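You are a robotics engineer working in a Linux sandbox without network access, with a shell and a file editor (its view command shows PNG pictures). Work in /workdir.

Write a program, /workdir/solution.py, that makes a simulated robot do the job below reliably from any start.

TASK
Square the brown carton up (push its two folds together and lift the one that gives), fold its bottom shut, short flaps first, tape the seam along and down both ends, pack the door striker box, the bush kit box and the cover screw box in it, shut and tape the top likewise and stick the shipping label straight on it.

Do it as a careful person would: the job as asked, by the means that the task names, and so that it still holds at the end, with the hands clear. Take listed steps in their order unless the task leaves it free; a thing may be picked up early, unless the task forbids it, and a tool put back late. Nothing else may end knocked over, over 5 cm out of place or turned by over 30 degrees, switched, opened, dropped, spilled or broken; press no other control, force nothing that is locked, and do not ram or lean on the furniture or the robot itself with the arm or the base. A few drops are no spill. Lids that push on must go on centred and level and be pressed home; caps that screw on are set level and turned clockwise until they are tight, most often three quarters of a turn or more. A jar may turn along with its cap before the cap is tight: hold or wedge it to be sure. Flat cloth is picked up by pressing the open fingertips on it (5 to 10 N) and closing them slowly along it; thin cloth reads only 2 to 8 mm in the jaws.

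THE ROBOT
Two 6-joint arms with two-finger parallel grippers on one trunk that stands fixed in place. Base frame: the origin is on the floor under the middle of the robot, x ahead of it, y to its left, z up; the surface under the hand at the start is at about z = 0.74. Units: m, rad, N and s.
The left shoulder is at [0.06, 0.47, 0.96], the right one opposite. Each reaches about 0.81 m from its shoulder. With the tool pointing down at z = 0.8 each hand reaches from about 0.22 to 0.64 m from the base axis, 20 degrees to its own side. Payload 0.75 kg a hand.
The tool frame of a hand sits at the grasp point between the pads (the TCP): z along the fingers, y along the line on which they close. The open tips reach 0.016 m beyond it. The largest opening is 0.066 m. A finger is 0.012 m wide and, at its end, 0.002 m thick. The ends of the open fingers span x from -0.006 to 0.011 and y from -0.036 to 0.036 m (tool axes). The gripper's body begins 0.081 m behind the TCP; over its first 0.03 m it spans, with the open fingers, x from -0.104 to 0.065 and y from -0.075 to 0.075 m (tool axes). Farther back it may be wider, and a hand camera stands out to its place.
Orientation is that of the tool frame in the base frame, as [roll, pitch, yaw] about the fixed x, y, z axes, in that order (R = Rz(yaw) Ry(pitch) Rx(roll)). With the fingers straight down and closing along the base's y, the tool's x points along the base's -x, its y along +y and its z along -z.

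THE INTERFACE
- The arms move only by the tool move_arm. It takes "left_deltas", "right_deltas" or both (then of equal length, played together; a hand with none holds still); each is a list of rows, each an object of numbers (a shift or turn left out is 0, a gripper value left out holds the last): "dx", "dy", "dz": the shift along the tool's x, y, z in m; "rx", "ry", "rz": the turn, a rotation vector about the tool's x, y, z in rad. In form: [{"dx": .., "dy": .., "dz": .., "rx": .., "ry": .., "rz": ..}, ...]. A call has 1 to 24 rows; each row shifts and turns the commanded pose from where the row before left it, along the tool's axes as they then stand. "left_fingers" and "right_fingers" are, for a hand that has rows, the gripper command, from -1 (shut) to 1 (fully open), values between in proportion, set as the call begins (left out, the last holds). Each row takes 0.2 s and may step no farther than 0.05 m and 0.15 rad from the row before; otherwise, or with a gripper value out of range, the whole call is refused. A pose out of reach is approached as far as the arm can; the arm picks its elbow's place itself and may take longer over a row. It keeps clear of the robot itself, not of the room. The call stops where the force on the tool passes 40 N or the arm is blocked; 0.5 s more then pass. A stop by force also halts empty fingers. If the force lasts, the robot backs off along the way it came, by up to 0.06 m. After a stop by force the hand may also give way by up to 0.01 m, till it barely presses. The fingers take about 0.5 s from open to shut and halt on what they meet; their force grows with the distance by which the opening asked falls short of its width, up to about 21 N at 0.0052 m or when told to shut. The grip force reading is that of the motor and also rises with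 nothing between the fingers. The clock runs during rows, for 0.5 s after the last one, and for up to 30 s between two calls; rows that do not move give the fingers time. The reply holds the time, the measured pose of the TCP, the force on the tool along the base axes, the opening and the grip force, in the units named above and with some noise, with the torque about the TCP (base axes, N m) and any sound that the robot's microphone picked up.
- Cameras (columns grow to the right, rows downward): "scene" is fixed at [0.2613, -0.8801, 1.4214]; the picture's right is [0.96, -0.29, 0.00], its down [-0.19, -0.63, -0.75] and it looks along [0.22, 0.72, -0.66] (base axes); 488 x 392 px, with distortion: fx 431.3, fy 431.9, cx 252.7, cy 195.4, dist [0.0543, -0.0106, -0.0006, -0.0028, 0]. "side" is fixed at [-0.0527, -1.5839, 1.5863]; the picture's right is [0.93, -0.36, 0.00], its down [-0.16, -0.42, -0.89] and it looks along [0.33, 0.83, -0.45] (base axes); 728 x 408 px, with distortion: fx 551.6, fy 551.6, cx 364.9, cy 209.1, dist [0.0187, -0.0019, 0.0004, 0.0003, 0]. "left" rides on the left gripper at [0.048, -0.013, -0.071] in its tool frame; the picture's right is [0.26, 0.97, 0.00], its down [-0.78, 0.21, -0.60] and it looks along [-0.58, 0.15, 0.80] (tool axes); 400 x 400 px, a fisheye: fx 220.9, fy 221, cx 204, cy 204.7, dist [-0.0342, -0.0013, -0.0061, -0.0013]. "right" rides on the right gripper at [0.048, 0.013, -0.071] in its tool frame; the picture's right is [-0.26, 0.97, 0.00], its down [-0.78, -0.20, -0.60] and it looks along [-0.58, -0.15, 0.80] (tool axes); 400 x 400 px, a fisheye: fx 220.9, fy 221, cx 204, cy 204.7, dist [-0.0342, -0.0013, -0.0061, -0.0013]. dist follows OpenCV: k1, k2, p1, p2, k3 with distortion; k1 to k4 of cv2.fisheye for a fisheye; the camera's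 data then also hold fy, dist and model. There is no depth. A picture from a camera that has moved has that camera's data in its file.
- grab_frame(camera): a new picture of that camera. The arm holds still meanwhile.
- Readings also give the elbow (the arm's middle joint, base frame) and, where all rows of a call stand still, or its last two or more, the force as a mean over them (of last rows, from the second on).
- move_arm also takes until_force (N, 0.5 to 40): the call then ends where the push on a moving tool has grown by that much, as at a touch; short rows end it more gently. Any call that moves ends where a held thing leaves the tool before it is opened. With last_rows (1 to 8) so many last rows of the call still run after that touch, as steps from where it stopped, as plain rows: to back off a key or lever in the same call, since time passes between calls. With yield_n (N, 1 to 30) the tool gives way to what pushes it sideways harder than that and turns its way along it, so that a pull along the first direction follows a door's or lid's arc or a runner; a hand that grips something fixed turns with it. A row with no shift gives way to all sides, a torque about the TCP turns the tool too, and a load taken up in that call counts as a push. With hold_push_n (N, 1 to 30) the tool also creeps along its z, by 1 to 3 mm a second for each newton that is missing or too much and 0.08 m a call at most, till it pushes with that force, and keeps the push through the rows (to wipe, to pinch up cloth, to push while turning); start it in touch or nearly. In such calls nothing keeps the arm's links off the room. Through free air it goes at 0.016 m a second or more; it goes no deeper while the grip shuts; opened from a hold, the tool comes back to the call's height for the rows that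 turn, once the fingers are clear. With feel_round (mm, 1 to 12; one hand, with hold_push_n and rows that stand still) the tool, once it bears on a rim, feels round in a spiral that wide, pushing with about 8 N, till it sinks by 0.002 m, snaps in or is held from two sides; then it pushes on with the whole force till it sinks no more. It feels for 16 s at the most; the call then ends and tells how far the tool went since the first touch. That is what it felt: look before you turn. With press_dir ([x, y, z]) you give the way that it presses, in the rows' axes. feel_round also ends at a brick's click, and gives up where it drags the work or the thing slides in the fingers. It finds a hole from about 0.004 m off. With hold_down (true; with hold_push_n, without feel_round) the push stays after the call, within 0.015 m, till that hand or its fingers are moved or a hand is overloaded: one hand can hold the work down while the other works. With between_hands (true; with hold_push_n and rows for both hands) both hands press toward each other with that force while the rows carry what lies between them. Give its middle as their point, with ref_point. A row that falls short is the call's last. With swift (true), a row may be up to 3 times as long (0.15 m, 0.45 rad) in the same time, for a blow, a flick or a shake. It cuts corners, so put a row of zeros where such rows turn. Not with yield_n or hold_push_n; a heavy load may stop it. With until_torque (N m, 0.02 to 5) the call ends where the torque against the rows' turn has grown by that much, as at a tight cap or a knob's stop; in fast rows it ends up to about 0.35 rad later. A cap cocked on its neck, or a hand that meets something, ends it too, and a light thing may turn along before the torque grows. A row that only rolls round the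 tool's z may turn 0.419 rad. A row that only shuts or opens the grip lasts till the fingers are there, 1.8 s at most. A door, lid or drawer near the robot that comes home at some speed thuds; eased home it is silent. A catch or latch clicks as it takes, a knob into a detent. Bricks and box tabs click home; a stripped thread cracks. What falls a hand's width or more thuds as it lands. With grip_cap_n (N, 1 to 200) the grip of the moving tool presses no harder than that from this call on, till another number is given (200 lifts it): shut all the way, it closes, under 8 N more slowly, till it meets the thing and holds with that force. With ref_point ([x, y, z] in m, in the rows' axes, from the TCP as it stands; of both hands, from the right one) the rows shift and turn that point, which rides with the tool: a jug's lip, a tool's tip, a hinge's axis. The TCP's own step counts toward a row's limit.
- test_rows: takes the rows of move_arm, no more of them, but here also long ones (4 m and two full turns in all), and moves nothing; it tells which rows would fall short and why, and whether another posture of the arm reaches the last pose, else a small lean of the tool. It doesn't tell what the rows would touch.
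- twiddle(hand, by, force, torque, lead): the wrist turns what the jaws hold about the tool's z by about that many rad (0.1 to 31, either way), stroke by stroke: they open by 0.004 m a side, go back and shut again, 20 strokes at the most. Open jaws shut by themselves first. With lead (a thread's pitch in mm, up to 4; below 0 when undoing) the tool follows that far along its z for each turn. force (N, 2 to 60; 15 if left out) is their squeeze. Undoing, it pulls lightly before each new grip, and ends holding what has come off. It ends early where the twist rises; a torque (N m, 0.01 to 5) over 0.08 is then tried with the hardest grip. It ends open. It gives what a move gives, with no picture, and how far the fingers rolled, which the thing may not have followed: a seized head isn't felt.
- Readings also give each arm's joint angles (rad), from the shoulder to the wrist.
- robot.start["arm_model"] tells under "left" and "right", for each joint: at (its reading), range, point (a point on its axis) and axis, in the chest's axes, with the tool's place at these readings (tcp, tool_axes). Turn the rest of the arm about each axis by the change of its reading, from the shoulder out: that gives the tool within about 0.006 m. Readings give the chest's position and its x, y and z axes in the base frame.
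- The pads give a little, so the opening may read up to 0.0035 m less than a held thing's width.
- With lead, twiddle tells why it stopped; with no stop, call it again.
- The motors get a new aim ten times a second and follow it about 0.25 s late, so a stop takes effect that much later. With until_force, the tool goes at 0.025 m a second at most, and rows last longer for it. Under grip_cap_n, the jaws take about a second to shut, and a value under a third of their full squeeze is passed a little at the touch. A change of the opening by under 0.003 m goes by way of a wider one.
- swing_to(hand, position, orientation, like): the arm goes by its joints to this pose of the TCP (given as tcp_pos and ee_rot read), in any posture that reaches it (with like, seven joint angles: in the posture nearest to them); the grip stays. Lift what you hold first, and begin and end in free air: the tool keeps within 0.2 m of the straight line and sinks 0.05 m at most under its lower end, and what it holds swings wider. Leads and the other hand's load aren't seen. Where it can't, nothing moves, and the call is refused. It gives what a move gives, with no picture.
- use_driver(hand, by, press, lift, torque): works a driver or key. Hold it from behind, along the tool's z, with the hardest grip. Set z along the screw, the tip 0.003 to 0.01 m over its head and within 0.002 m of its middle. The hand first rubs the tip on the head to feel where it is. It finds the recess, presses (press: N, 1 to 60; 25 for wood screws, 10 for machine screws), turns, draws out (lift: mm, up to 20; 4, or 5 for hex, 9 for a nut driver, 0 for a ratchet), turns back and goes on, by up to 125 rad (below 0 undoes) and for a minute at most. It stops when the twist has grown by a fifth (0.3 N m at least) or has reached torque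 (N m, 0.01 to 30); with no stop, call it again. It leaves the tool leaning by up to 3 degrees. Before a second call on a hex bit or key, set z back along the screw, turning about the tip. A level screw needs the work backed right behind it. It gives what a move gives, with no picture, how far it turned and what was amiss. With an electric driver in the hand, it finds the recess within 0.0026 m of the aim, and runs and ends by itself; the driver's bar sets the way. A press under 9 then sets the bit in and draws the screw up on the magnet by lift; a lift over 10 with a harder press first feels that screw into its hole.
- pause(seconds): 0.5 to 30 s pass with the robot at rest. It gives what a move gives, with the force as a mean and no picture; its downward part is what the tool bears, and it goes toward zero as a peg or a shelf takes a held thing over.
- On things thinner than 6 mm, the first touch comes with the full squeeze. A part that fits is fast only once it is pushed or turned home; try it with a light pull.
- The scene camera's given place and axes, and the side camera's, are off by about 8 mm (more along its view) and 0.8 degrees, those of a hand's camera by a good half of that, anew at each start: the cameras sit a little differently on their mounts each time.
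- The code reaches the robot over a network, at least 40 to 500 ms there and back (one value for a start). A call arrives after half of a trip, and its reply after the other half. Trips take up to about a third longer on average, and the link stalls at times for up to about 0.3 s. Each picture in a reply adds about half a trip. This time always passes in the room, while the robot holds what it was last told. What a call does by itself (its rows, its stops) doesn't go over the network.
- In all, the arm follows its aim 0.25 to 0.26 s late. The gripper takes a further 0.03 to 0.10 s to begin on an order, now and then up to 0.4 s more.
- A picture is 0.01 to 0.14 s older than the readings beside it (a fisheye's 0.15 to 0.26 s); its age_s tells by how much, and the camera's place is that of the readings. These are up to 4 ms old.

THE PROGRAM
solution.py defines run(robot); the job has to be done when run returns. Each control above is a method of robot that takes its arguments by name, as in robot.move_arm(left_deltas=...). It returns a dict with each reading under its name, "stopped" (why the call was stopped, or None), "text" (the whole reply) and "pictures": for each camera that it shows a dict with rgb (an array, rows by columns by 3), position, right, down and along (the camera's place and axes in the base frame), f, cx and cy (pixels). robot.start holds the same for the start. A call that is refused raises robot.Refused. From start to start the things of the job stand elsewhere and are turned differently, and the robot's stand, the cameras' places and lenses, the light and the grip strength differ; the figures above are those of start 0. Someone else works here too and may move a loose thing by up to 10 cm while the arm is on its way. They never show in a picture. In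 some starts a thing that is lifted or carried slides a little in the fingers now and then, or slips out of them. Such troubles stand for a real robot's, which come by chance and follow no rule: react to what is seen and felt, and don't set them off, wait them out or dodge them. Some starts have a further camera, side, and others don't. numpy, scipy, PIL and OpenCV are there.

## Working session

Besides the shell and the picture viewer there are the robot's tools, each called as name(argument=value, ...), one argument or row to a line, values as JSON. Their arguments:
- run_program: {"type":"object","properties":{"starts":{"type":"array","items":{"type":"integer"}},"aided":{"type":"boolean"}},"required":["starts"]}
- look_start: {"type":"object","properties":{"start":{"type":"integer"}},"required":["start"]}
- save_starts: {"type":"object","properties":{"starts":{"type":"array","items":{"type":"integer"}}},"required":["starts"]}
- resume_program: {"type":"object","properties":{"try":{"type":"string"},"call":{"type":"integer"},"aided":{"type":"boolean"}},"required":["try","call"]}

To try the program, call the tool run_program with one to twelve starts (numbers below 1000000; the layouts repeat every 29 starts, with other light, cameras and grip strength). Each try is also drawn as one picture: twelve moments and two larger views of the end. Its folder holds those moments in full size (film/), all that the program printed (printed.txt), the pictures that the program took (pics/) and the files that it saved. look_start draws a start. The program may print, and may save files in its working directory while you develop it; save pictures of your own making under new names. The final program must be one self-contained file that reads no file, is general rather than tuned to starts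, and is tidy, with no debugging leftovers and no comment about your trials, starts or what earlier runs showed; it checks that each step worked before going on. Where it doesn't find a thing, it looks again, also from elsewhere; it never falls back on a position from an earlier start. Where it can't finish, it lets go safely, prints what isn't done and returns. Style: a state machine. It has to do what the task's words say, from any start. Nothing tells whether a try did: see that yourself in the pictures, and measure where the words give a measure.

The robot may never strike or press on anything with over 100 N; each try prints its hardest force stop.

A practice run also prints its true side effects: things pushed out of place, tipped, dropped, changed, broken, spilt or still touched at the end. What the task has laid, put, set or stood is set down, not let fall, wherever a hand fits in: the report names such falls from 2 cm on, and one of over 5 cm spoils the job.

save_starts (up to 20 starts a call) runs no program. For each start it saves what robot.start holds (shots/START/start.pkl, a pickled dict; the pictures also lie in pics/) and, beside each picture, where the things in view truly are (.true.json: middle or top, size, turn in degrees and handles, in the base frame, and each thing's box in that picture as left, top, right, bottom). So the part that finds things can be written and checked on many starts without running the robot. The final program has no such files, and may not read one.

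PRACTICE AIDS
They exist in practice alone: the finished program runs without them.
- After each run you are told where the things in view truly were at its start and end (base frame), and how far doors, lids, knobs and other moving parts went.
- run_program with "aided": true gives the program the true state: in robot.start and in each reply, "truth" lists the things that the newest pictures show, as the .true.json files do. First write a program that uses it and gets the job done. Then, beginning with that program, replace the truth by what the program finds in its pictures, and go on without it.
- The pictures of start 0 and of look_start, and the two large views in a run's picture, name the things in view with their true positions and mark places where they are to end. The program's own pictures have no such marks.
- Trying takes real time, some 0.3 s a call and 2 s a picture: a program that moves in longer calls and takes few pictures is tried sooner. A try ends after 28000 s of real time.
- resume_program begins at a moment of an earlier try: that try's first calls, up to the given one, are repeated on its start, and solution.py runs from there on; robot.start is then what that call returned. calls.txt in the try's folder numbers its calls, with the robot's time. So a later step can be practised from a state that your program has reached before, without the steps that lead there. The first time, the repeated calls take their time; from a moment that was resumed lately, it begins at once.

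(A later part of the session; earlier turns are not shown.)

```bash
cd /workdir && cat src/f_see.py src/g_look.py
```

```text
# ---------------------------------------------------------------- finding and measuring

TINTS = {'brown': (1, 0, -1), 'red': (1, -1.3, 0.3), 'green': (-0.7, 1, -0.3), 'blue': (-0.7, -0.3, 1),
         'white': (0, 0.3, 0.7)}
SEARCH_MIN, SEARCH_MAX = vec(0.2, -0.85), vec(0.95, 0.5)


def tint(view, colour):
    """A picture that is the brighter the more a pixel has of the colour."""
    return cv2.GaussianBlur(view.rgb.astype(np.float32) @ np.float32(TINTS[colour]), (0, 0), 0.7)


def level_grid(low, high, step, z):
    xs, ys = np.meshgrid(np.arange(low[0], high[0], step), np.arange(low[1], high[1], step))
    return np.dstack([xs, ys, np.full_like(xs, z)])


def colour_mask(view, colour):
    rgb = cv2.GaussianBlur(view.rgb.astype(np.float32), (0, 0), 0.7) + 10
    seen = view.sample(rgb, level_grid((0.27, -0.7), (0.75, 0.4), 0.01, BENCH)).reshape(-1, 3)
    grey = seen[(seen.min(1) > 65) & (seen.max(1) < 1.3 * seen.min(1))]
    r, g, b = np.log(rgb / (np.median(grey, 0) if len(grey) > 50 else 150)).transpose(2, 0, 1)
    masks = {'brown': (r - b > 0.3) & (r - b < 1.0) & (r - g > 0.1) & (r - g < 0.45) & (g - b > 0.12) & (r > -0.6),
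             'red': (r - g > 0.45) & (g - b < 0.4 * (r - g)),
             'green': (g - r > 0.17) & (g - b > 0.1),
             'blue': (b - r > 0.35) & (b - g > 0.14),
             'white': (r > 0.18) & (b > 0)}
    return masks[colour].astype(np.uint8)


def blobs(view, mask, z, least, most):
    """The patches of a mask that lie over the bench and cover a fitting area: (middle, filled patch)."""
    for contour in cv2.findContours(mask, cv2.RETR_EXTERNAL, cv2.CHAIN_APPROX_SIMPLE)[0]:
        hull = cv2.convexHull(contour)[:, 0]
        if len(hull) < 3 or view.rays(hull)[:, 2].max() > -0.1:
            continue
        ground = view.on_level(hull, z)
        middle = (ground.min(0) + ground.max(0)) / 2
        if least < cv2.contourArea(np.float32(ground[:, :2])) < most \
                and (middle[:2] > SEARCH_MIN).all() and (middle[:2] < SEARCH_MAX).all():
            yield middle, cv2.fillConvexPoly(np.zeros_like(mask), hull, 1)


def match(view, mask, faces_at, near, span, yaws, step, rim):
    """Where on the bench, within `span` of `near`, a shape best covers a mask: (score up to 1, place)."""
    level = np.vstack(faces_at(on_bench(0, 0, 0)))[:, 2].mean()
    lens, shadows = view.pose.p, []
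    for yaw in yaws:
        faces = faces_at(on_bench(near[0], near[1], yaw))
        shadows.append([(lens + (f - lens) * (level - lens[2]) / (f[:, 2:] - lens[2]))[:, :2] - near[:2] for f in faces])
    half = int((max(np.abs(np.vstack(s)).max() for s in shadows) + rim) / step) + 1
    low = near[:2] - span
    ground = view.sample(mask.astype(np.float32), level_grid(low - half * step, near[:2] + span + half * step, step, level))
    best = -1.0, None
    for yaw, shadow in zip(yaws, shadows):
        inside = np.zeros((2 * half + 1, 2 * half + 1), np.float32)
        for face in shadow:
            cv2.fillConvexPoly(inside, np.int32((face / step + half) * 16), 1, shift=4)
        around = cv2.dilate(inside, np.ones((2 * int(rim / step) + 1,) * 2)) - inside
        scores = cv2.matchTemplate(ground, inside / inside.sum() - 0.6 * around / around.sum(), cv2.TM_CCORR)
        _, score, _, cell = cv2.minMaxLoc(scores)
        if score > best[0]:
            best = score, on_bench(*(low + vec(*cell) * step), yaw)
    return best


def outline(view, faces):
    """Points on the outline of a shape that the robot does not hide: weights of its corners, and outward normals."""
    corners, weights, runs = np.vstack(faces), [], []
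    canvas = np.zeros((view.rgb.shape[0] * 4, view.rgb.shape[1] * 4), np.uint8)
    spacing, pick, first = norm(np.ptp(corners, axis=0)) / 45, np.eye(len(corners)), 0
    for face in faces:
        border = []
        for k in range(len(face)):
            a, b = first + k, first + (k + 1) % len(face)
            count = int(norm(corners[b] - corners[a]) / spacing) + 1
            shares = (np.arange(count)[:, None] + 0.5) / count
            weights.append(pick[a] * (1 - shares) + pick[b] * shares)
            runs.append(np.tile(corners[b] - corners[a], (count, 1)))
            border += [corners[a], weights[-1] @ corners]
        first += len(face)
        cv2.fillPoly(canvas, [np.int32(np.clip(view.project(np.vstack(border)), -2000, 2000) * 64)], 1, shift=4)
    weights = np.vstack(weights)
    points = weights @ corners
    pixels = view.project(points)
    run = view.project(points + np.vstack(runs) * 0.01) - pixels
    normals = run[:, ::-1] * (1, -1) / (np.linalg.norm(run, axis=1, keepdims=True) + 1e-9)
    behind, ahead = (cv2.remap(canvas, np.float32((pixels + s * 0.5 * normals) * 4)[None], None, cv2.INTER_NEAREST)[0]
                     for s in (-1, 1))
    keep = (behind != ahead) & view.shows(points)
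    return weights[keep], (normals * (1.0 * behind - ahead)[:, None])[keep]


def edges(image, pixels, normals, reach):
    """How far along each normal the picture falls off most steeply, and whether it does so clearly."""
    steps = np.arange(-reach - 1, reach + 1.1, 0.25)
    profiles = cv2.remap(image, np.float32(pixels[:, None] + normals[:, None] * steps[:, None]), None,
                         cv2.INTER_LINEAR, borderMode=cv2.BORDER_REPLICATE)
    fall = profiles[:, :-8] - profiles[:, 8:]
    best = (fall * (1 - 0.3 * (steps[4:-4] / reach) ** 2)).argmax(1)
    return steps[best + 4], fall[np.arange(len(best)), best] > 6


class Fit:
    """Lays the outline of `build(values)` on the edges in some views. `spread` is how far the guess may be off;
    `shares` tells for each view how much of the outline was met, `doubt` how well each value is known."""

    def __init__(self, views, colour, build, guess, spread, reaches=(24, 12, 6, 3, 3)):
        guess, spread = np.array(guess, float), np.array(spread, float)
        images = [tint(view, colour) for view in views]
        x = np.zeros(len(guess))
        for reach in reaches:
            faces, found = build(guess + x * spread), []
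            for view, image in zip(views, images):
                weights, normals = outline(view, faces)
                pixels = view.project(weights @ np.vstack(faces))
                off, clear = edges(image, pixels, normals, reach) if len(pixels) else (pixels[:, 0], np.zeros(0, bool))
                found.append((weights[clear], normals[clear], ((pixels * normals).sum(1) + off)[clear], len(clear)))

            def misses(x):
                corners = np.vstack(build(guess + x * spread))
                return [(view.project(w @ corners) * n).sum(1) - at for view, (w, n, at, _) in zip(views, found)]

            miss = np.concatenate(misses(x))
            slope = np.stack([np.concatenate(misses(x + d)) - miss for d in np.eye(len(x)) * 1e-3], 1) * 1e3
            step = np.zeros(len(x))
            for scale in np.geomspace(reach, max(reach / 8, 0.6), 15):
                trust = slope.T / (1 + ((miss + slope @ step) / scale) ** 2) ** 2 / (3 * scale) ** 2
                knowledge = trust @ slope + np.eye(len(x))
                step = -np.linalg.solve(knowledge, trust @ miss + x)
            x = x + step
        slack = [0.8 + 0.0006 * view.f[0] / norm(np.vstack(faces).mean(0) - view.pose.p) for view in views]
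        met, self.counts = np.array([(np.abs(m) < s).sum() for m, s in zip(misses(x), slack)]), np.array([f[3] for f in found])
        self.values, self.doubt = guess + x * spread, np.sqrt(np.diag(np.linalg.inv(knowledge))) * spread
        self.shares, self.share = met / np.maximum(self.counts, 1), met.sum() / max(self.counts.sum(), 20)


def flat_values(place):
    return vec(place.p[0], place.p[1], place.yaw)


def fit_place(views, colour, faces_at, place):
    lift = Z * (place.p[2] - BENCH)
    fit = Fit(views, colour, lambda v: faces_at(on_bench(*v[:3]) + lift + Z * v[3]), [*flat_values(place), 0], (0.03, 0.03, 0.3, 0.0006))
    return fit, on_bench(*fit.values[:3]) + lift


def turns(first, last, step):
    return np.arange(first, last, step) * DEG


def best_of(matches, least):
    score, place = max(matches, key=lambda m: m[0], default=(0, None))
    return place if score > least else None


def spot_flat(view):
    middle, span = (SEARCH_MIN + SEARCH_MAX) / 2, (SEARCH_MAX - SEARCH_MIN) / 2
    return best_of([match(view, colour_mask(view, 'brown'), flat_faces, middle, span, turns(0, 180, 3), 0.005, 0.02)], 0.5)


def right_way_round(views, place):
    """The flat carton fits its outline both ways round; the dark slots between its upper flaps tell which it is."""
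    def slots(place):
        darkness = 0.0
        for view in views:
            for v in (-0.11, -0.095, -0.08, -0.065, 0.065, 0.08, 0.095, 0.11):
                line = place(np.linspace((0.028, v, 0.011), (0.052, v, 0.011), 25))
                if view.shows(line).all():
                    red = view.sample(view.rgb, line[None])[0, :, 0]
                    darkness += 1 - red.min() / (np.median(red) + 1)
        return darkness

    return max((place, place @ Pose(X * 2 * HALF_WIDE, rz(np.pi))), key=slots)


def spot_box(view, colour, size, avoid):
    top, found = size[0] * size[1], []
    mask = cv2.morphologyEx(colour_mask(view, colour), cv2.MORPH_CLOSE, np.ones((5, 5)))
    for middle, patch in blobs(view, mask, BENCH + size[2] / 2, 0.15 * top, 4.5 * top):
        if all(block.distance(np.r_[middle, 0.025][None]) > 0 for block in avoid):
            found.append(match(view, patch, lambda p: cuboid(p, size), middle, 0.04, turns(0, 180, 7.5), 0.002, 0.01))
    return best_of(found, 0.2)


def spot_gun(view):
    mask = colour_mask(view, 'red')
    return best_of([match(view, mask, lying_gun_faces, middle, 0.1, turns(0, 360, 5), 0.003, 0.012)
                    for middle, _ in blobs(view, mask, BENCH + 0.05, 0.002, 0.02)], 0.35)


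def spot_label(view):
    """The label's place has its x toward the feeder, whose dark top shows round it."""
    white = cv2.morphologyEx(colour_mask(view, 'white'), cv2.MORPH_CLOSE, np.ones((5, 5)))
    light, found = view.rgb.max(2), []
    border = np.array([(x, y, FEEDER[2]) for x in (-0.01, 0.02, 0.05, 0.07) for y in (-0.048, 0.048)] + [(0.068, 0, FEEDER[2])])
    for middle, patch in blobs(view, white, BENCH + FEEDER[2], 0.003, 0.012):
        score, place = match(view, patch, label_faces, middle, 0.03, turns(-88, 90, 4), 0.002, 0.008)
        found.append((score - view.sample(light, place(border)[None]).mean() / light[patch > 0].mean(), place))
    return best_of(found, 0.15)


def spot_leaflet(view):
    white = cv2.morphologyEx(colour_mask(view, 'white'), cv2.MORPH_OPEN, np.ones((3, 3)))
    found = []
    for near, patch in blobs(view, white, BENCH + 0.13, 0.04, 0.5):
        for span in (0.25, 0.05):
            score, place = match(view, patch, leaflet_faces, near, span, turns(-60, 61, 4), 0.006, 0.03)
            near = place.p
        found.append((score, place))
    return best_of(found, 0.3)


ARM_SPREAD = vec(10, 10, 10, 40, 40, 40, 6, 6, 4, 8, 8, 4, 4, 4, 8, 8) * 1e-3


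def calibrate(views, place, reaches):
    """Fits the errors of the arms that took the views, and the place of the flat carton that they show."""
    hands = list(dict.fromkeys(view.hand for view in views))

    def build(values):
        for hand, errors in zip(hands, values[3:].reshape(-1, 16)):
            hand.set_errors(errors)
        for view in views:
            view.place()
        return flat_faces(on_bench(*values[:3]))

    fit = Fit(views, 'brown', build, np.r_[flat_values(place), np.zeros(16 * len(hands))],
              np.r_[0.02, 0.02, 0.03, np.tile(ARM_SPREAD, len(hands))], reaches)
    return fit, on_bench(*fit.values[:3])


def mounting(view, place):
    """Where a fixed camera truly is, from the flat carton at a known place."""
    given = view.pose

    def build(values):
        view.pose = Pose(given.p + values[:3], rot(values[3:]) @ given.R)
        return flat_faces(place)

    fit = Fit([view], 'brown', build, np.zeros(6), [0.01] * 3 + [0.015] * 3, (20, 8, 3, 3))
    return view.pose if fit.share > 0.5 else given


def most_telling(arm, postures, count):
    """The postures whose pictures pin down an arm's errors best."""
    probes = [Arm(arm.side) for _ in ARM_SPREAD]
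    for probe, errors in zip(probes, np.diag(ARM_SPREAD)):
        probe.set_errors(errors)
    plain, gains = Arm(arm.side), []
    for q in postures:
        moves = [(plain.true_pose(q) @ plain.lens).inv @ probe.true_pose(q) @ probe.lens for probe in probes]
        slope = np.array([np.r_[move.p / 0.001, rotvec(move.R) / 0.003] for move in moves])
        gains.append(slope @ slope.T)
    gains, known, chosen = np.array(gains), np.eye(16), []
    for _ in range(count):
        best = np.linalg.slogdet(known + gains)[1].argmax()
        known = known + gains[best]
        gains[best] = 0
        chosen.append(postures[best])
    return chosen


LOOKS = {FLAT_CARTON: ('brown', flat_faces), GUN: ('red', lying_gun_faces), 'label': ('white', label_faces)}


class Lookout(Mover):
    """A body that looks for the things of the job and keeps track of where they are."""

    def __init__(self, robot):
        super().__init__(robot)
        self.fixed = [camera for camera in ('scene', 'side') if camera in robot.start['pictures']]
        self.mounts, self.places = {}, {}
        self.sizes = {name: size for name, (_, size) in BOXES.items()}
        self.middle, self.opening, self.flaps = None, FLAT, np.zeros(4)

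    def note(self, name, place):
        """Records where a thing stands; with None, that it is in the hands."""
        self.places[name] = place
        if place is None:
            self.room[name] = []
        else:
            self.room[name] = [Block(place, self.sizes[name])] if name in BOXES else bulk(name, place, self.height)

    @property
    def height(self):
        return 0 if self.middle is None else self.middle + LONG_HINGE + CARD / 2 + FLAP * max(np.cos(self.flaps).max(), 0)

    def picture(self, camera):
        if camera in HANDS:
            self.wait(0.5)
        robot_shape = np.vstack([self.shape(hand, hand.q) for hand in self.hands.values()])
        view = View(self.robot.grab_frame(camera=camera)['pictures'][camera], self.hands.get(camera), robot_shape)
        view.pose = self.mounts.get(camera, view.pose)
        return view

    def viewpoints(self, hand, target, distance, slope, but=()):
        """Postures from which a hand's camera sees a point, the handiest first."""
        home, options = hand.heading(target), []
        free_sight = axes(vec(-0.22, -0.06 * hand.sign, 0.97), x=X).T
        for side, rise, roll, far in product((0, -30, 30, -60, 60), (0, -15, 15, -30, 30), (0, -45, 45, -100, 100), (1, 1.3)):
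            sight = aim(home + side, slope + rise, roll)
            lens = target - sight[:, 2] * distance * far
            for q in hand.solutions(put(hand.lens.p, lens, sight @ free_sight)) if slope + rise >= 25 else []:
                options.append((abs(side) / 50 + abs(rise) / 12 + 3 * far + 0.5 * np.abs(q - hand.goal).sum(), q, lens))
        for _, q, lens in sorted(options, key=first):
            others = self.shape(self.other(hand)) if self.other(hand).busy else None
            if abs(q[4]) > 0.35 and self.clearance(hand, q, others) > self.margin + 0.01 \
                    and self.room.distance(rod(lens, target, 0, 12)[:-2], ('bench', 'unseen', *but)) > 0.005:
                yield q

    def look(self, hand, target, distance, slope, but=()):
        q = next(self.viewpoints(hand, target, distance, slope, but), None)
        if q is not None:
            self.travel({hand: q})
        return self.picture(hand.side)

    def nearest_hand(self, point):
        return min(self.hands.values(), key=lambda hand: norm(point - hand.shoulder) + hand.busy)

    def stand_back(self):
        self.travel({hand: q for hand, q in self.rest.items() if not hand.busy})

    def sweep(self):
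        """Pictures of the bench from one place after the other."""
        self.stand_back()
        yield from map(self.picture, self.fixed)
        for y, x in product((0.0, 0.25, -0.25, -0.55), (0.35, 0.58)):
            target = vec(x, y, BENCH)
            yield self.look(self.nearest_hand(target), target, 0.33, 55, but=self.room)

    def search(self, name, spot, first=()):
        """Finds a thing, looking again and from elsewhere if need be."""
        for view in chain(first, self.sweep()):
            place = spot(view)
            if place is not None:
                self.note(name, place)
                return place
        raise Trouble(f'the {name} is nowhere to be seen')

    def choose_rest(self, view):
        """Rest postures that hide least of the bench from a fixed camera."""
        bench = level_grid((0.27, -0.65), (0.7, 0.4), 0.04, BENCH).reshape(-1, 3)

        def seen(hand, q):
            view.cover = balls(view.pose.inv, self.shape(hand, q))
            return view.shows(bench).mean() + 0.02 * q[0]

        for hand, rest in self.rest.items():
            self.rest[hand] = max((np.r_[a, rest[1:]] for a in (0.4, 0, -0.4, -0.8, -1.2)), key=lambda q: seen(hand, q))

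    def spotter(self, name):
        if name in BOXES:
            return lambda view: spot_box(view, *BOXES[name], self.room.get(GUN, []))
        return {FLAT_CARTON: spot_flat, GUN: spot_gun, 'label': spot_label, 'leaflet': spot_leaflet}[name]

    def measure(self, name, views):
        """Fits a thing in close views, at its known place or else where it is spotted; True if it is there."""
        for guess in chain([self.places[name]], map(self.spotter(name), views)):
            if guess is None:
                continue
            if name in BOXES:
                colour, upright = BOXES[name]
                fits = [(*fit_place(views, colour, lambda p: cuboid(p, size), guess), size) for size in (upright, upright[[0, 2, 1]])]
                fit, place, size = fits[int(fits[1][0].share > fits[0][0].share + 0.15)]
            else:
                fit, place = fit_place(views, *LOOKS[name], guess)
            if fit.share > 0.6 and fit.doubt[:2].max() < 0.004:
                if name in BOXES:
                    self.sizes[name] = size
                self.note(name, right_way_round(views, place) if name == FLAT_CARTON and guess is not self.places[name] else place)
                return True
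        return False

    def sight(self, name):
        """Goes and measures where a thing lies."""
        for _ in range(3):
            if self.places.get(name) is not None:
                flat = name == FLAT_CARTON
                target = self.places[name](HALF_WIDE * flat, 0, FEEDER[2] if name == 'label' else 0.02)
                hands = self.hands.values() if flat else [self.nearest_hand(target)]
                distance = {FLAT_CARTON: 0.33, GUN: 0.27}.get(name, 0.2)
                if self.measure(name, [self.look(hand, target, distance, 60, but=[name]) for hand in hands]):
                    return self.places[name]
            self.search(name, self.spotter(name))
        raise Trouble(f'the {name} cannot be measured')

    def learn_arms(self):
        """Finds the errors of both arms from pictures of the flat carton."""
        place, views = self.places[FLAT_CARTON], []
        for hand in self.hands.values():
            target = place(HALF_WIDE, 0, 0) - Y * hand.sign * 0.04
            postures = most_telling(hand, list(self.viewpoints(hand, target, 0.28, 65, but=[FLAT_CARTON])), 7)
            while postures:
                postures.sort(key=lambda q: -np.abs(q - hand.goal).sum())
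                self.travel({hand: postures.pop()})
                views.append(self.picture(hand.side))
            self.travel({hand: self.rest[hand]})
        fit, place = calibrate(views, place, (45, 25, 12, 6, 3))
        fit, place = calibrate(views, right_way_round(views, place), (45, 25, 12, 6, 3, 3))
        if np.sort(fit.shares)[1] < 0.7:
            for hand in self.hands.values():
                hand.set_errors(np.zeros(16))
            raise Trouble('the pictures of the flat carton do not agree')
        self.note(FLAT_CARTON, place)

    def measure_carton(self, views, loose):
        """Fits the standing carton: its place, how square it is and, within `loose`, its upper flaps."""
        def faces(place, opening=self.opening, flaps=self.flaps):
            lower = np.full(4, 0 if self.middle > UPRIGHT else np.pi / 2)
            return carton_faces(place + Z * self.middle, opening, flaps, lower)

        known = self.places[CARTON]
        spotted = (match(v, colour_mask(v, 'brown'), faces, known.p, 0.16, known.yaw + turns(-60, 61, 6), 0.005, 0.02)[1]
                   for v in views[::-1])
        for guess in chain([known], spotted):
            fit = Fit(views, 'brown', lambda v: faces(on_bench(*v[:3]), v[3], v[4:]),
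                      np.r_[flat_values(guess), self.opening, self.flaps], [0.03, 0.03, 0.2, 0.15] + [loose] * 4,
                      (24, 12, 6, 3, 3))
            if fit.share > 0.6:
                self.opening, self.flaps = fit.values[3], fit.values[4:]
                self.note(CARTON, on_bench(*fit.values[:3]))
                return True
        return False

    def sight_carton(self, flaps, loose=0.05):
        """Goes and measures the standing carton, whose upper flaps should be at about these angles."""
        for _ in range(2):
            self.flaps = np.array(flaps) * DEG
            self.note(CARTON, self.places[CARTON])
            target = self.places[CARTON](0, 0, self.height / 2)
            views = [self.look(hand, target, 0.33, 45, but=[CARTON]) for hand in self.hands.values() if not hand.busy]
            if self.measure_carton(views + [self.picture('scene')], loose):
                return self.places[CARTON]
        raise Trouble('the carton does not stand as it should')
```

```bash
cd /workdir && cat src/h_poses.py src/wrap.py
```

```text
# ---------------------------------------------------------------- where the hands go

STATION = on_bench(0.375, -0.09, 30 * DEG)      # where both arms reach all of the seam
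STANDING = on_bench(0.375, -0.09, 0)            # where the carton is first stood up
OUTER_LONG, MID_WIDE, FLOOR = HALF_LONG + CARD, HALF_WIDE + CARD / 2, 2 * CARD
SQUARING = ((2, 22), (6, 22), (10, 20), (15, 18), (22, 15), (30, 12), (45, 8), (60, 5), (72, 4))    # degrees, N
GUN_GRIP = Pose((-0.054, -0.018, -0.009), aim(180, 90))
GUN_BALLS = np.vstack([rod((-0.14, -0.018, 0), (-0.04, -0.018, 0), 0.018, 5), rod((0.036, 0.03, 0), (0.13, -0.04, 0), 0.029, 5)])
FAR_WALL_TILT = -64


def own_end(hand, frame):
    """A carton's frame, turned so that y points to this hand's end."""
    return frame @ Pose(R=rz(0 if hand.side == LEFT else np.pi))


def end_corner(dip):
    """The edge of the fingertips that leads when the hand dips."""
    return TIP + X * (-0.006 if dip > 0 else 0.011)


def dragging(points, headings, dip, force):
    """Fingertips that come down on a thing, take it along some points and leave it."""
    poses = [put(TIP + X * 0.011, p, aim(heading, dip)) for p, heading in zip(points, headings)]
    pulls = [unit(d + 1e-9) / 3 for d in np.diff(points, axis=0)]
    pressed = [pose.pushing((pull - Z) * force) for pose, pull in zip(poses, [0, *pulls])]
    return [poses[0] + Z * 0.05, poses[0] + Z * 0.005, *pressed, poses[-1].pushing(-Z * force / 2), poses[-1] + Z * 0.05]


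def fold_hold(hand, frame, opening, slant, force=0.0, out=0.0):
    """Shut fingers in the crease of one fold; `slant` is their angle to the long walls, in degrees."""
    corner = Y * HALF_LONG + vec(np.sin(opening * DEG), np.cos(opening * DEG), 0) * HALF_WIDE
    outward = unit(corner) * hand.sign
    R = axes(vec(-np.sin(slant * DEG), -hand.sign * np.cos(slant * DEG), 0), x=Z)
    pose = frame @ put(TIP + X * 0.0025, corner * hand.sign + outward * (0.002 + out), R)
    return pose.pushing(-force * frame.R @ outward)


def lying_hold(hand, place, opening, force=0.0, out=0.0):
    slant = 54 - 0.1 * opening if hand.side == LEFT else 68 - 0.55 * opening
    return fold_hold(hand, lying_frame(place, opening * DEG), opening, slant, force, out)


def standing_hold(hand, place, opening, force=0.0, out=0.0):
    """The carton stands bottom up; the line between the held folds keeps its direction as it opens."""
    def slope(a):
        return np.arctan2(HALF_WIDE * np.sin(a * DEG), HALF_LONG + HALF_WIDE * np.cos(a * DEG))

    turn = slope(90) - slope(opening)
    frame = place @ Pose(Z * BOTTOM_UP, rz(turn) @ rx(np.pi))
    return fold_hold(hand, frame, opening, (15 if hand.side == LEFT else 0) - hand.sign * turn / DEG, force, out)


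def standing_up(hand, flat, place):
    opening, force = SQUARING[-1]
    first = lying_frame(flat, opening * DEG)
    over, last = Pose(place(0, 0, 0.22), first.R), place @ Pose(Z * 0.2, rx(np.pi))
    lying, slant = lying_hold(hand, flat, opening, force), 20 if hand.side == LEFT else 10
    return [lying + Z * 0.1] + [fold_hold(hand, over.toward(last, s), 85, slant, force) for s in np.linspace(0, 1, 7)] \
        + [standing_hold(hand, place, 90, force)]


def clamp(hand, frame, force=0.0, out=0.0, dip=25):
    """Open fingers against a short wall; the frame is in the carton's middle."""
    s, edge = -hand.sign, end_corner(dip)
    pose = frame @ put(edge, (0, s * (OUTER_LONG + out), -edge[0]), aim(-90 * s, dip))
    return pose.pushing(-s * force * frame.R @ Y)


def clamped_way(hand, frames, force):
    """Comes down, clamps the carton, takes it through (frame, dip) pairs and leaves it."""
    (first, dip), (last, last_dip) = frames[0], frames[-1]
    return [clamp(hand, first, 0, 0.05, dip) + Z * 0.04, clamp(hand, first, 0, 0.02, dip), clamp(hand, first, 0, 0, dip),
            *(clamp(hand, frame, force, 0, d) for frame, d in frames), clamp(hand, last, 0, 0, last_dip),
            clamp(hand, last, 0, 0.025, last_dip), clamp(hand, last, 0, 0.06, last_dip) + Z * 0.05]


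def turning_over(hand, start, end, height):
    low, high = BOTTOM_UP - 0.012, UPRIGHT + 0.012
    turning = [(end @ Pose(Z * height, ry(-a * DEG)), np.interp(a, (0, 150, 180), (25, -25, -45))) for a in range(0, 181, 15)]
    setting = [(end @ Pose(Z * z, ry(np.pi)), -48) for z in (high + 0.01, high)]
    return clamped_way(hand, [(start + Z * low, 25), (start + Z * (low + 0.02), 25), *turning, *setting], 10)


def shifting(hand, start, end, middle, force):
    frames = [start.toward(end, s) + Z * (middle + 0.018) for s in np.linspace(0, 1, 5)]
    return clamped_way(hand, [(frame, 30) for frame in (frames[0] - Z * 0.008, *frames, frames[-1] - Z * 0.008)], force)


def short_flap(hand, top, angle, off=0.0):
    """Shut fingers on the outside of the short flap at this hand's end."""
    hinge = Pose((0, HALF_LONG, -0.005), rx(angle * DEG))
    dip = np.interp(angle, (0, 90, 135), (25, 48, 62))
    return own_end(hand, top) @ put(TIP, hinge(0, 0.007 + off, 0.06), aim(-90, dip, -45 * hand.sign))


def pinch(hand, top, angle, out=0.0):
    """Fingers on the end of a long flap: the far one for the left hand, the near one for the right."""
    hinge = own_end(hand, top) @ Pose((MID_WIDE, 0, -0.002), ry(-angle * DEG))
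    return hinge @ put(TIP, (0, 0.085 + out, 0.058), aim(-90, 1 + 4 * hand.sign))


def pinching(hand, top):
    return [pinch(hand, top, 0, 0.07) + Z * 0.02, pinch(hand, top, 0, 0.045), *(pinch(hand, top, a) for a in (0, 40, 80))]


def wedge(top, z):
    """Open fingers between the edges of the short flaps, to keep them down."""
    return top @ put(TIP, (-0.028, 0, z), aim(180, 96))


def seam_hold(top, angle, off=0.0, force=0.0):
    """One open finger of the left hand on the far flap; when that is shut, the other is on the near flap."""
    hinge = Pose((MID_WIDE, 0.07, -0.002), ry(-angle * DEG))
    pose = top @ put(TIP + Y * 0.034, hinge(0.002 + 0.005 * angle / 90 + off, 0, 0.044), aim(-90, 56))
    return pose.pushing(-force * top.R @ hinge.R @ X)


def side_hold(top):
    return top @ put(TIP, (0.055, 0.03, 0.001), aim(-150, 45))


def gun_on_seam(top, y, z, tilt):
    """The gun with its roller over the seam; `tilt` leans its nose from straight down toward +y."""
    return top @ put(ROLLER, (0, y, z), rx(tilt * DEG) @ axes(-X, x=-Z))


def tipped(lying, angle):
    """The gun on its way from lying on its side to standing on its roll."""
    R = lying.R @ ry(angle * DEG / 4) @ rx(-angle * DEG)
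    rim = HUB - Z * 0.024 + 0.053 * unit(vec(np.sin(angle * DEG / 4), np.sin(angle * DEG) + 1e-6, 0))
    gun = put(rim, lying(rim), R)
    feet = np.array([rim, (-0.04, 0.022, -GUN_HEIGHT), (0.05, 0.04, -GUN_HEIGHT), (0.15, -0.05, -GUN_HEIGHT)])
    return gun + Z * (BENCH - gun(feet)[:, 2].min())


def box_grip(size, way, dip, shift, skew=0):
    return Pose(R=rz(way * DEG)) @ put(TIP, (shift, 0, size[2] - 0.015), aim(skew, dip))


def aligned(grip):
    """A box turns square to the jaws as they shut on it."""
    return put(TIP, grip(TIP), rz(np.arctan(grip.R[0, 1] / grip.R[1, 1])) @ grip.R)


def packing_grips(size):
    """Grips with which the hand and its cameras fit between the upright flaps."""
    return [box_grip(size, way, 65, max(size[0] / 2 - 0.028, 0.005)) for way in (0, 180)]


def fetching_grips(size):
    end = size[0] / 2 - 0.018
    return [box_grip(size, way, dip, shift, skew) for way in (0, 180) for skew in (0, -15, 15)
            for dip, shift in ((80, 0), (80, -0.018), (80, 0.018), (60, 0), (60, -0.018), (45, -end), (30, -end))]


def slot(carton, size, grip, y):
    """Where the hand lets a box go: as low as the flaps' rim lets its housing come. At the ends it leans inward."""
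    tilt, forward = np.sign(y) * 19 * DEG, Pose(R=rz(0 if grip.R[0, 2] > 0 else np.pi)) @ grip
    lift = FLOOR + size[1] / 2 * abs(np.sin(tilt)) + 0.001
    pose = carton @ Pose((0.034 - forward(TIP)[0], y, lift), rx(tilt)) @ forward
    housing = pose([(-0.111, side, -0.093) for side in (-0.021, 0.021)])[:, 2].min()
    return pose + Z * max(0, BENCH + UPRIGHT + BOTTOM_UP - housing)


def label_grip(skew, roll):
    """Fingers on a corner of the label's free end, one above the other."""
    return put(TIP + X * 0.0025, LABEL_END + Y * 0.016, aim(skew, 0, roll))


def raised(label, tilt, lift=0.0, ahead=0.0):
    """The frame of a label whose free end is bent up and lifted."""
    return label @ put(LABEL_END, LABEL_END + (ahead, 0, lift), ry(tilt * DEG))


def peeling(feeder, grip, tilt):
    label = feeder + Z * FEEDER[2]
    pose, back = raised(label, tilt) @ grip, -(label @ grip).R[:, 2]
    return [pose + back * 0.05 + Z * 0.04, pose + back * 0.035, pose,
            *(raised(label, tilt + 5, *lift) @ grip for lift in ((0.03, 0.005), (0.06, 0.02), (0.11, 0.01)))]


def label_seat(top):
    """Where the label belongs: on the middle of the far top flap, along the carton."""
    return top @ Pose(X * 0.038, rz(-np.pi / 2))


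def laying(top, grip):
    low = raised(label_seat(top), 12, 0.016) @ grip
    return [low + Z * 0.06, low + Z * 0.025, low, low @ Pose(-Z * 0.045), low @ Pose(-Z * 0.07) + Z * 0.08]


def pat(top, x, z=0.0, force=0.0):
    return (label_seat(top) @ put(end_corner(60), (x, 0, z), aim(180, 60))).pushing(-force * Z)


def watching(top):
    """The right hand's way from where it sees the label to where it presses it."""
    return [label_seat(top) @ put(LENS[RIGHT].p, (0.125, 0, 0.17), aim(180, 25)), pat(top, 0.04, 0.03), pat(top, -0.045)]


# ================= development wrapper =================
import pickle, time, sys, types, traceback, os, io
np.set_printoptions(linewidth=220, suppress=True)
class _Pk(pickle.Pickler):
    def persistent_id(s,o):
        if isinstance(o,type) and globals().get(o.__name__) is o and o.__module__==Pose.__module__: return o.__name__
class _Un(pickle.Unpickler):
    def persistent_load(s,n): return globals()[n]
class Proxy:
    def __init__(s,r): s.r=r; s.start=r.start; s.Refused=r.Refused; s.n=0; s.last=None; s.T={}; s.t0=time.time(); s.t=r.start['t']
    def __getattr__(s,k):
        def f(**a):
            if time.time()-s.t0>float(CFG.get('limit',1300)) and k not in('grab_frame','pause'): raise TimeoutError('DEV real-time limit')
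            s.n+=1
            try: s.last=getattr(s.r,k)(**a)
            except s.Refused as e: print('   REFUSED',k,str(e)[:150]); raise
            s.t=s.last.get('t',s.t)
            for t in s.last.get('truth') or []: s.T[t['name']]=t
            return s.last
        return f
def _tr(T):
    o=[]
    for t in sorted(T or [],key=lambda t:t['name']):
        n=t['name']
        if 'now' in t:
            if abs(t['now'])>=1 and n[-9:]!='back wall': o.append(''.join(w[0] for w in n.split()[2:])+'=%g'%t['now'])
        elif n=='brown carton': o.append(f"yaw{t['yaw']:g} tilt{t['tilt']}")
        elif n=='brown carton inside': o.append('in'+str(t.get('centre') or t.get('top')).replace(' ',''))
        elif 'tape' in n and 'gun' not in n: o.append(str({k:v for k,v in t.items() if k!='box'})[:200])
    return ' '.join(o)
def _i(v,k=1): return '('+','.join('%d'%round(x*k) for x in v)+')'
class Dev(Job):
    def __init__(s,robot):
        super().__init__(Proxy(robot)); s.log=[]; s.t0=time.time(); s.name=''; s.k=0
    def take(s,reply,moved):
        aims={h:h.aim for h in moved}; gaps={h:h.gap for h in moved}
        super().take(reply,moved)
        extra=[l[:160] for l in reply['text'].split('\n') if l and not l.startswith(('t:','left_','right_','chest','right joints','left joints','stops so far'))]
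        if moved and s.name in CFG.get('v','') and not any(f.name in('travel','settle') for f in traceback.extract_stack()) or reply['stopped'] or any('heard' in l and l.replace('rip','').strip(' ,')!='heard:' or 'short' in l for l in extra):
            line=[f.lineno-LINE0 for f in traceback.extract_stack() if f.filename==Job.run.__code__.co_filename and LINE0<f.lineno<LINE1][-1:]
            print('  #%d L%s'%(s.robot.n,line[0] if line else ''),' '.join(h.side[0]+_i(aims[h].p,1e3)+'e'+_i(h.at.p-aims[h].p,1e3)+'F'+_i(h.force)+'g%.1f'%(h.gap*1e3) for h in moved),*extra)
    def picture(s,cam):
        v=super().picture(cam); r=s.robot.last
        s.log.append(dict(kind='pic',cam=cam,n=s.robot.n,state=s.name,pic=r['pictures'][cam],truth=r.get('truth'),q={k:h.q for k,h in s.hands.items()},errors={k:h.errors for k,h in s.hands.items()},gap={k:h.gap for k,h in s.hands.items()},mount=(v.pose.p,v.pose.R)))
        return v
    def snap(s,*cams):
        for c in cams or ['scene']: s.picture(c)
        print('  #%d T'%s.robot.n,_tr(s.robot.last.get('truth')))
    def trouble(s):
        print('   at',[(f.name,f.lineno-LINE0) for f in traceback.extract_tb(sys.exc_info()[2])][1:4]); s.snap(*s.fixed,*HANDS); s.k+=1; s.save('trouble'); print('[%d] trouble #%d'%(s.k,s.robot.n))
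    def err(s,name):
        t=s.robot.T.get({FLAT_CARTON:'brown carton',GUN:'red tape gun','label':'shipping label'}.get(name,name)); p=s.places.get(name)
        if t and p is not None: return _i(p.p[:2]-t['centre'][:2],1e3)+'%.1f'%(wrap(p.yaw-(t['yaw']+90*(name=='label'))*DEG,np.pi*(1+(name in(FLAT_CARTON,GUN))))/DEG)
    def measure(s,name,views):
        ok=super().measure(name,views); p=s.places[name]; print('  #%d measure'%s.robot.n,name,ok,_i(p.p[:2],1e3),'%.0f'%(p.yaw/DEG),'err',s.err(name)); return ok
    def measure_carton(s,views,*a,**k):
        ok=super().measure_carton(views,*a,**k); p=s.places[CARTON]
        print('  #%d carton'%s.robot.n,ok,_i(p.p[:2],1e3),'%.1f'%(p.yaw/DEG),'op%.0f'%(s.opening/DEG),_i(s.flaps/DEG),'| T',_tr(s.robot.last.get('truth'))); return ok
    def learn_arms(s):
        super().learn_arms(); print('  learnt',s.err(FLAT_CARTON),*(_i(h.errors,1e3) for h in s.both))
    def save(s,name):
        d={k:v for k,v in s.__dict__.items() if k not in('robot','log','t0','reply')}
        with open('ck%02d.pkl'%s.k,'wb') as f: _Pk(f).dump((s.robot.n,name,d))
        pickle.dump(s.log,open('log.pkl','wb'))
    def step(s,state):
        s.k+=1; s.name=state.__name__; s.save(s.name)
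        print('[%d] %s #%d t%.0f r%.0f'%(s.k,s.name,s.robot.n,s.robot.t,time.time()-s.t0))
        if s.k>s.k0+1 and s.name in CFG.get('stop','').split(',') or sum(s.setbacks.values())-s.s0>int(CFG.get('fails',0)): s.snap(*s.fixed); return None
        return super().step(state)
HOOK
def run(robot):
    o=sys.stdout; sys.stdout=open('out.txt','w',buffering=1); j=Dev(robot); state=None
    try:
        if robot.start['t']>0:
            n,name,d=_Un(open('/workdir/resume.pkl','rb')).load(); j.__dict__.update(d); j.robot.n=n; j.k-=1
            for h in j.both:
                if norm(h.reading.p-robot.start[h.side+'_tcp_pos'])>0.004: raise Exception('STATE MISMATCH %s'%[_i(robot.start[h.side+'_tcp_pos']-h.reading.p,1e3) for h in j.both])
                h.read(robot.start)
            state=getattr(j,CFG.get('at',name))
        j.k0=j.k; j.s0=sum(j.setbacks.values()); state=state or j.survey
        while state: state=j.step(state)
    except Exception:
        print('\n'.join(l[:170] for l in traceback.format_exc(limit=-4).split('\n') if '^^' not in l)); j.snap(*j.fixed); j.k+=1; j.save('end'); print('[%d] end #%d'%(j.k,j.robot.n))
    finally:
        pickle.dump(j.log,open('log.pkl','wb')); print('END t%.0f r%.0f'%(j.robot.t,time.time()-j.t0)); sys.stdout=o
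```

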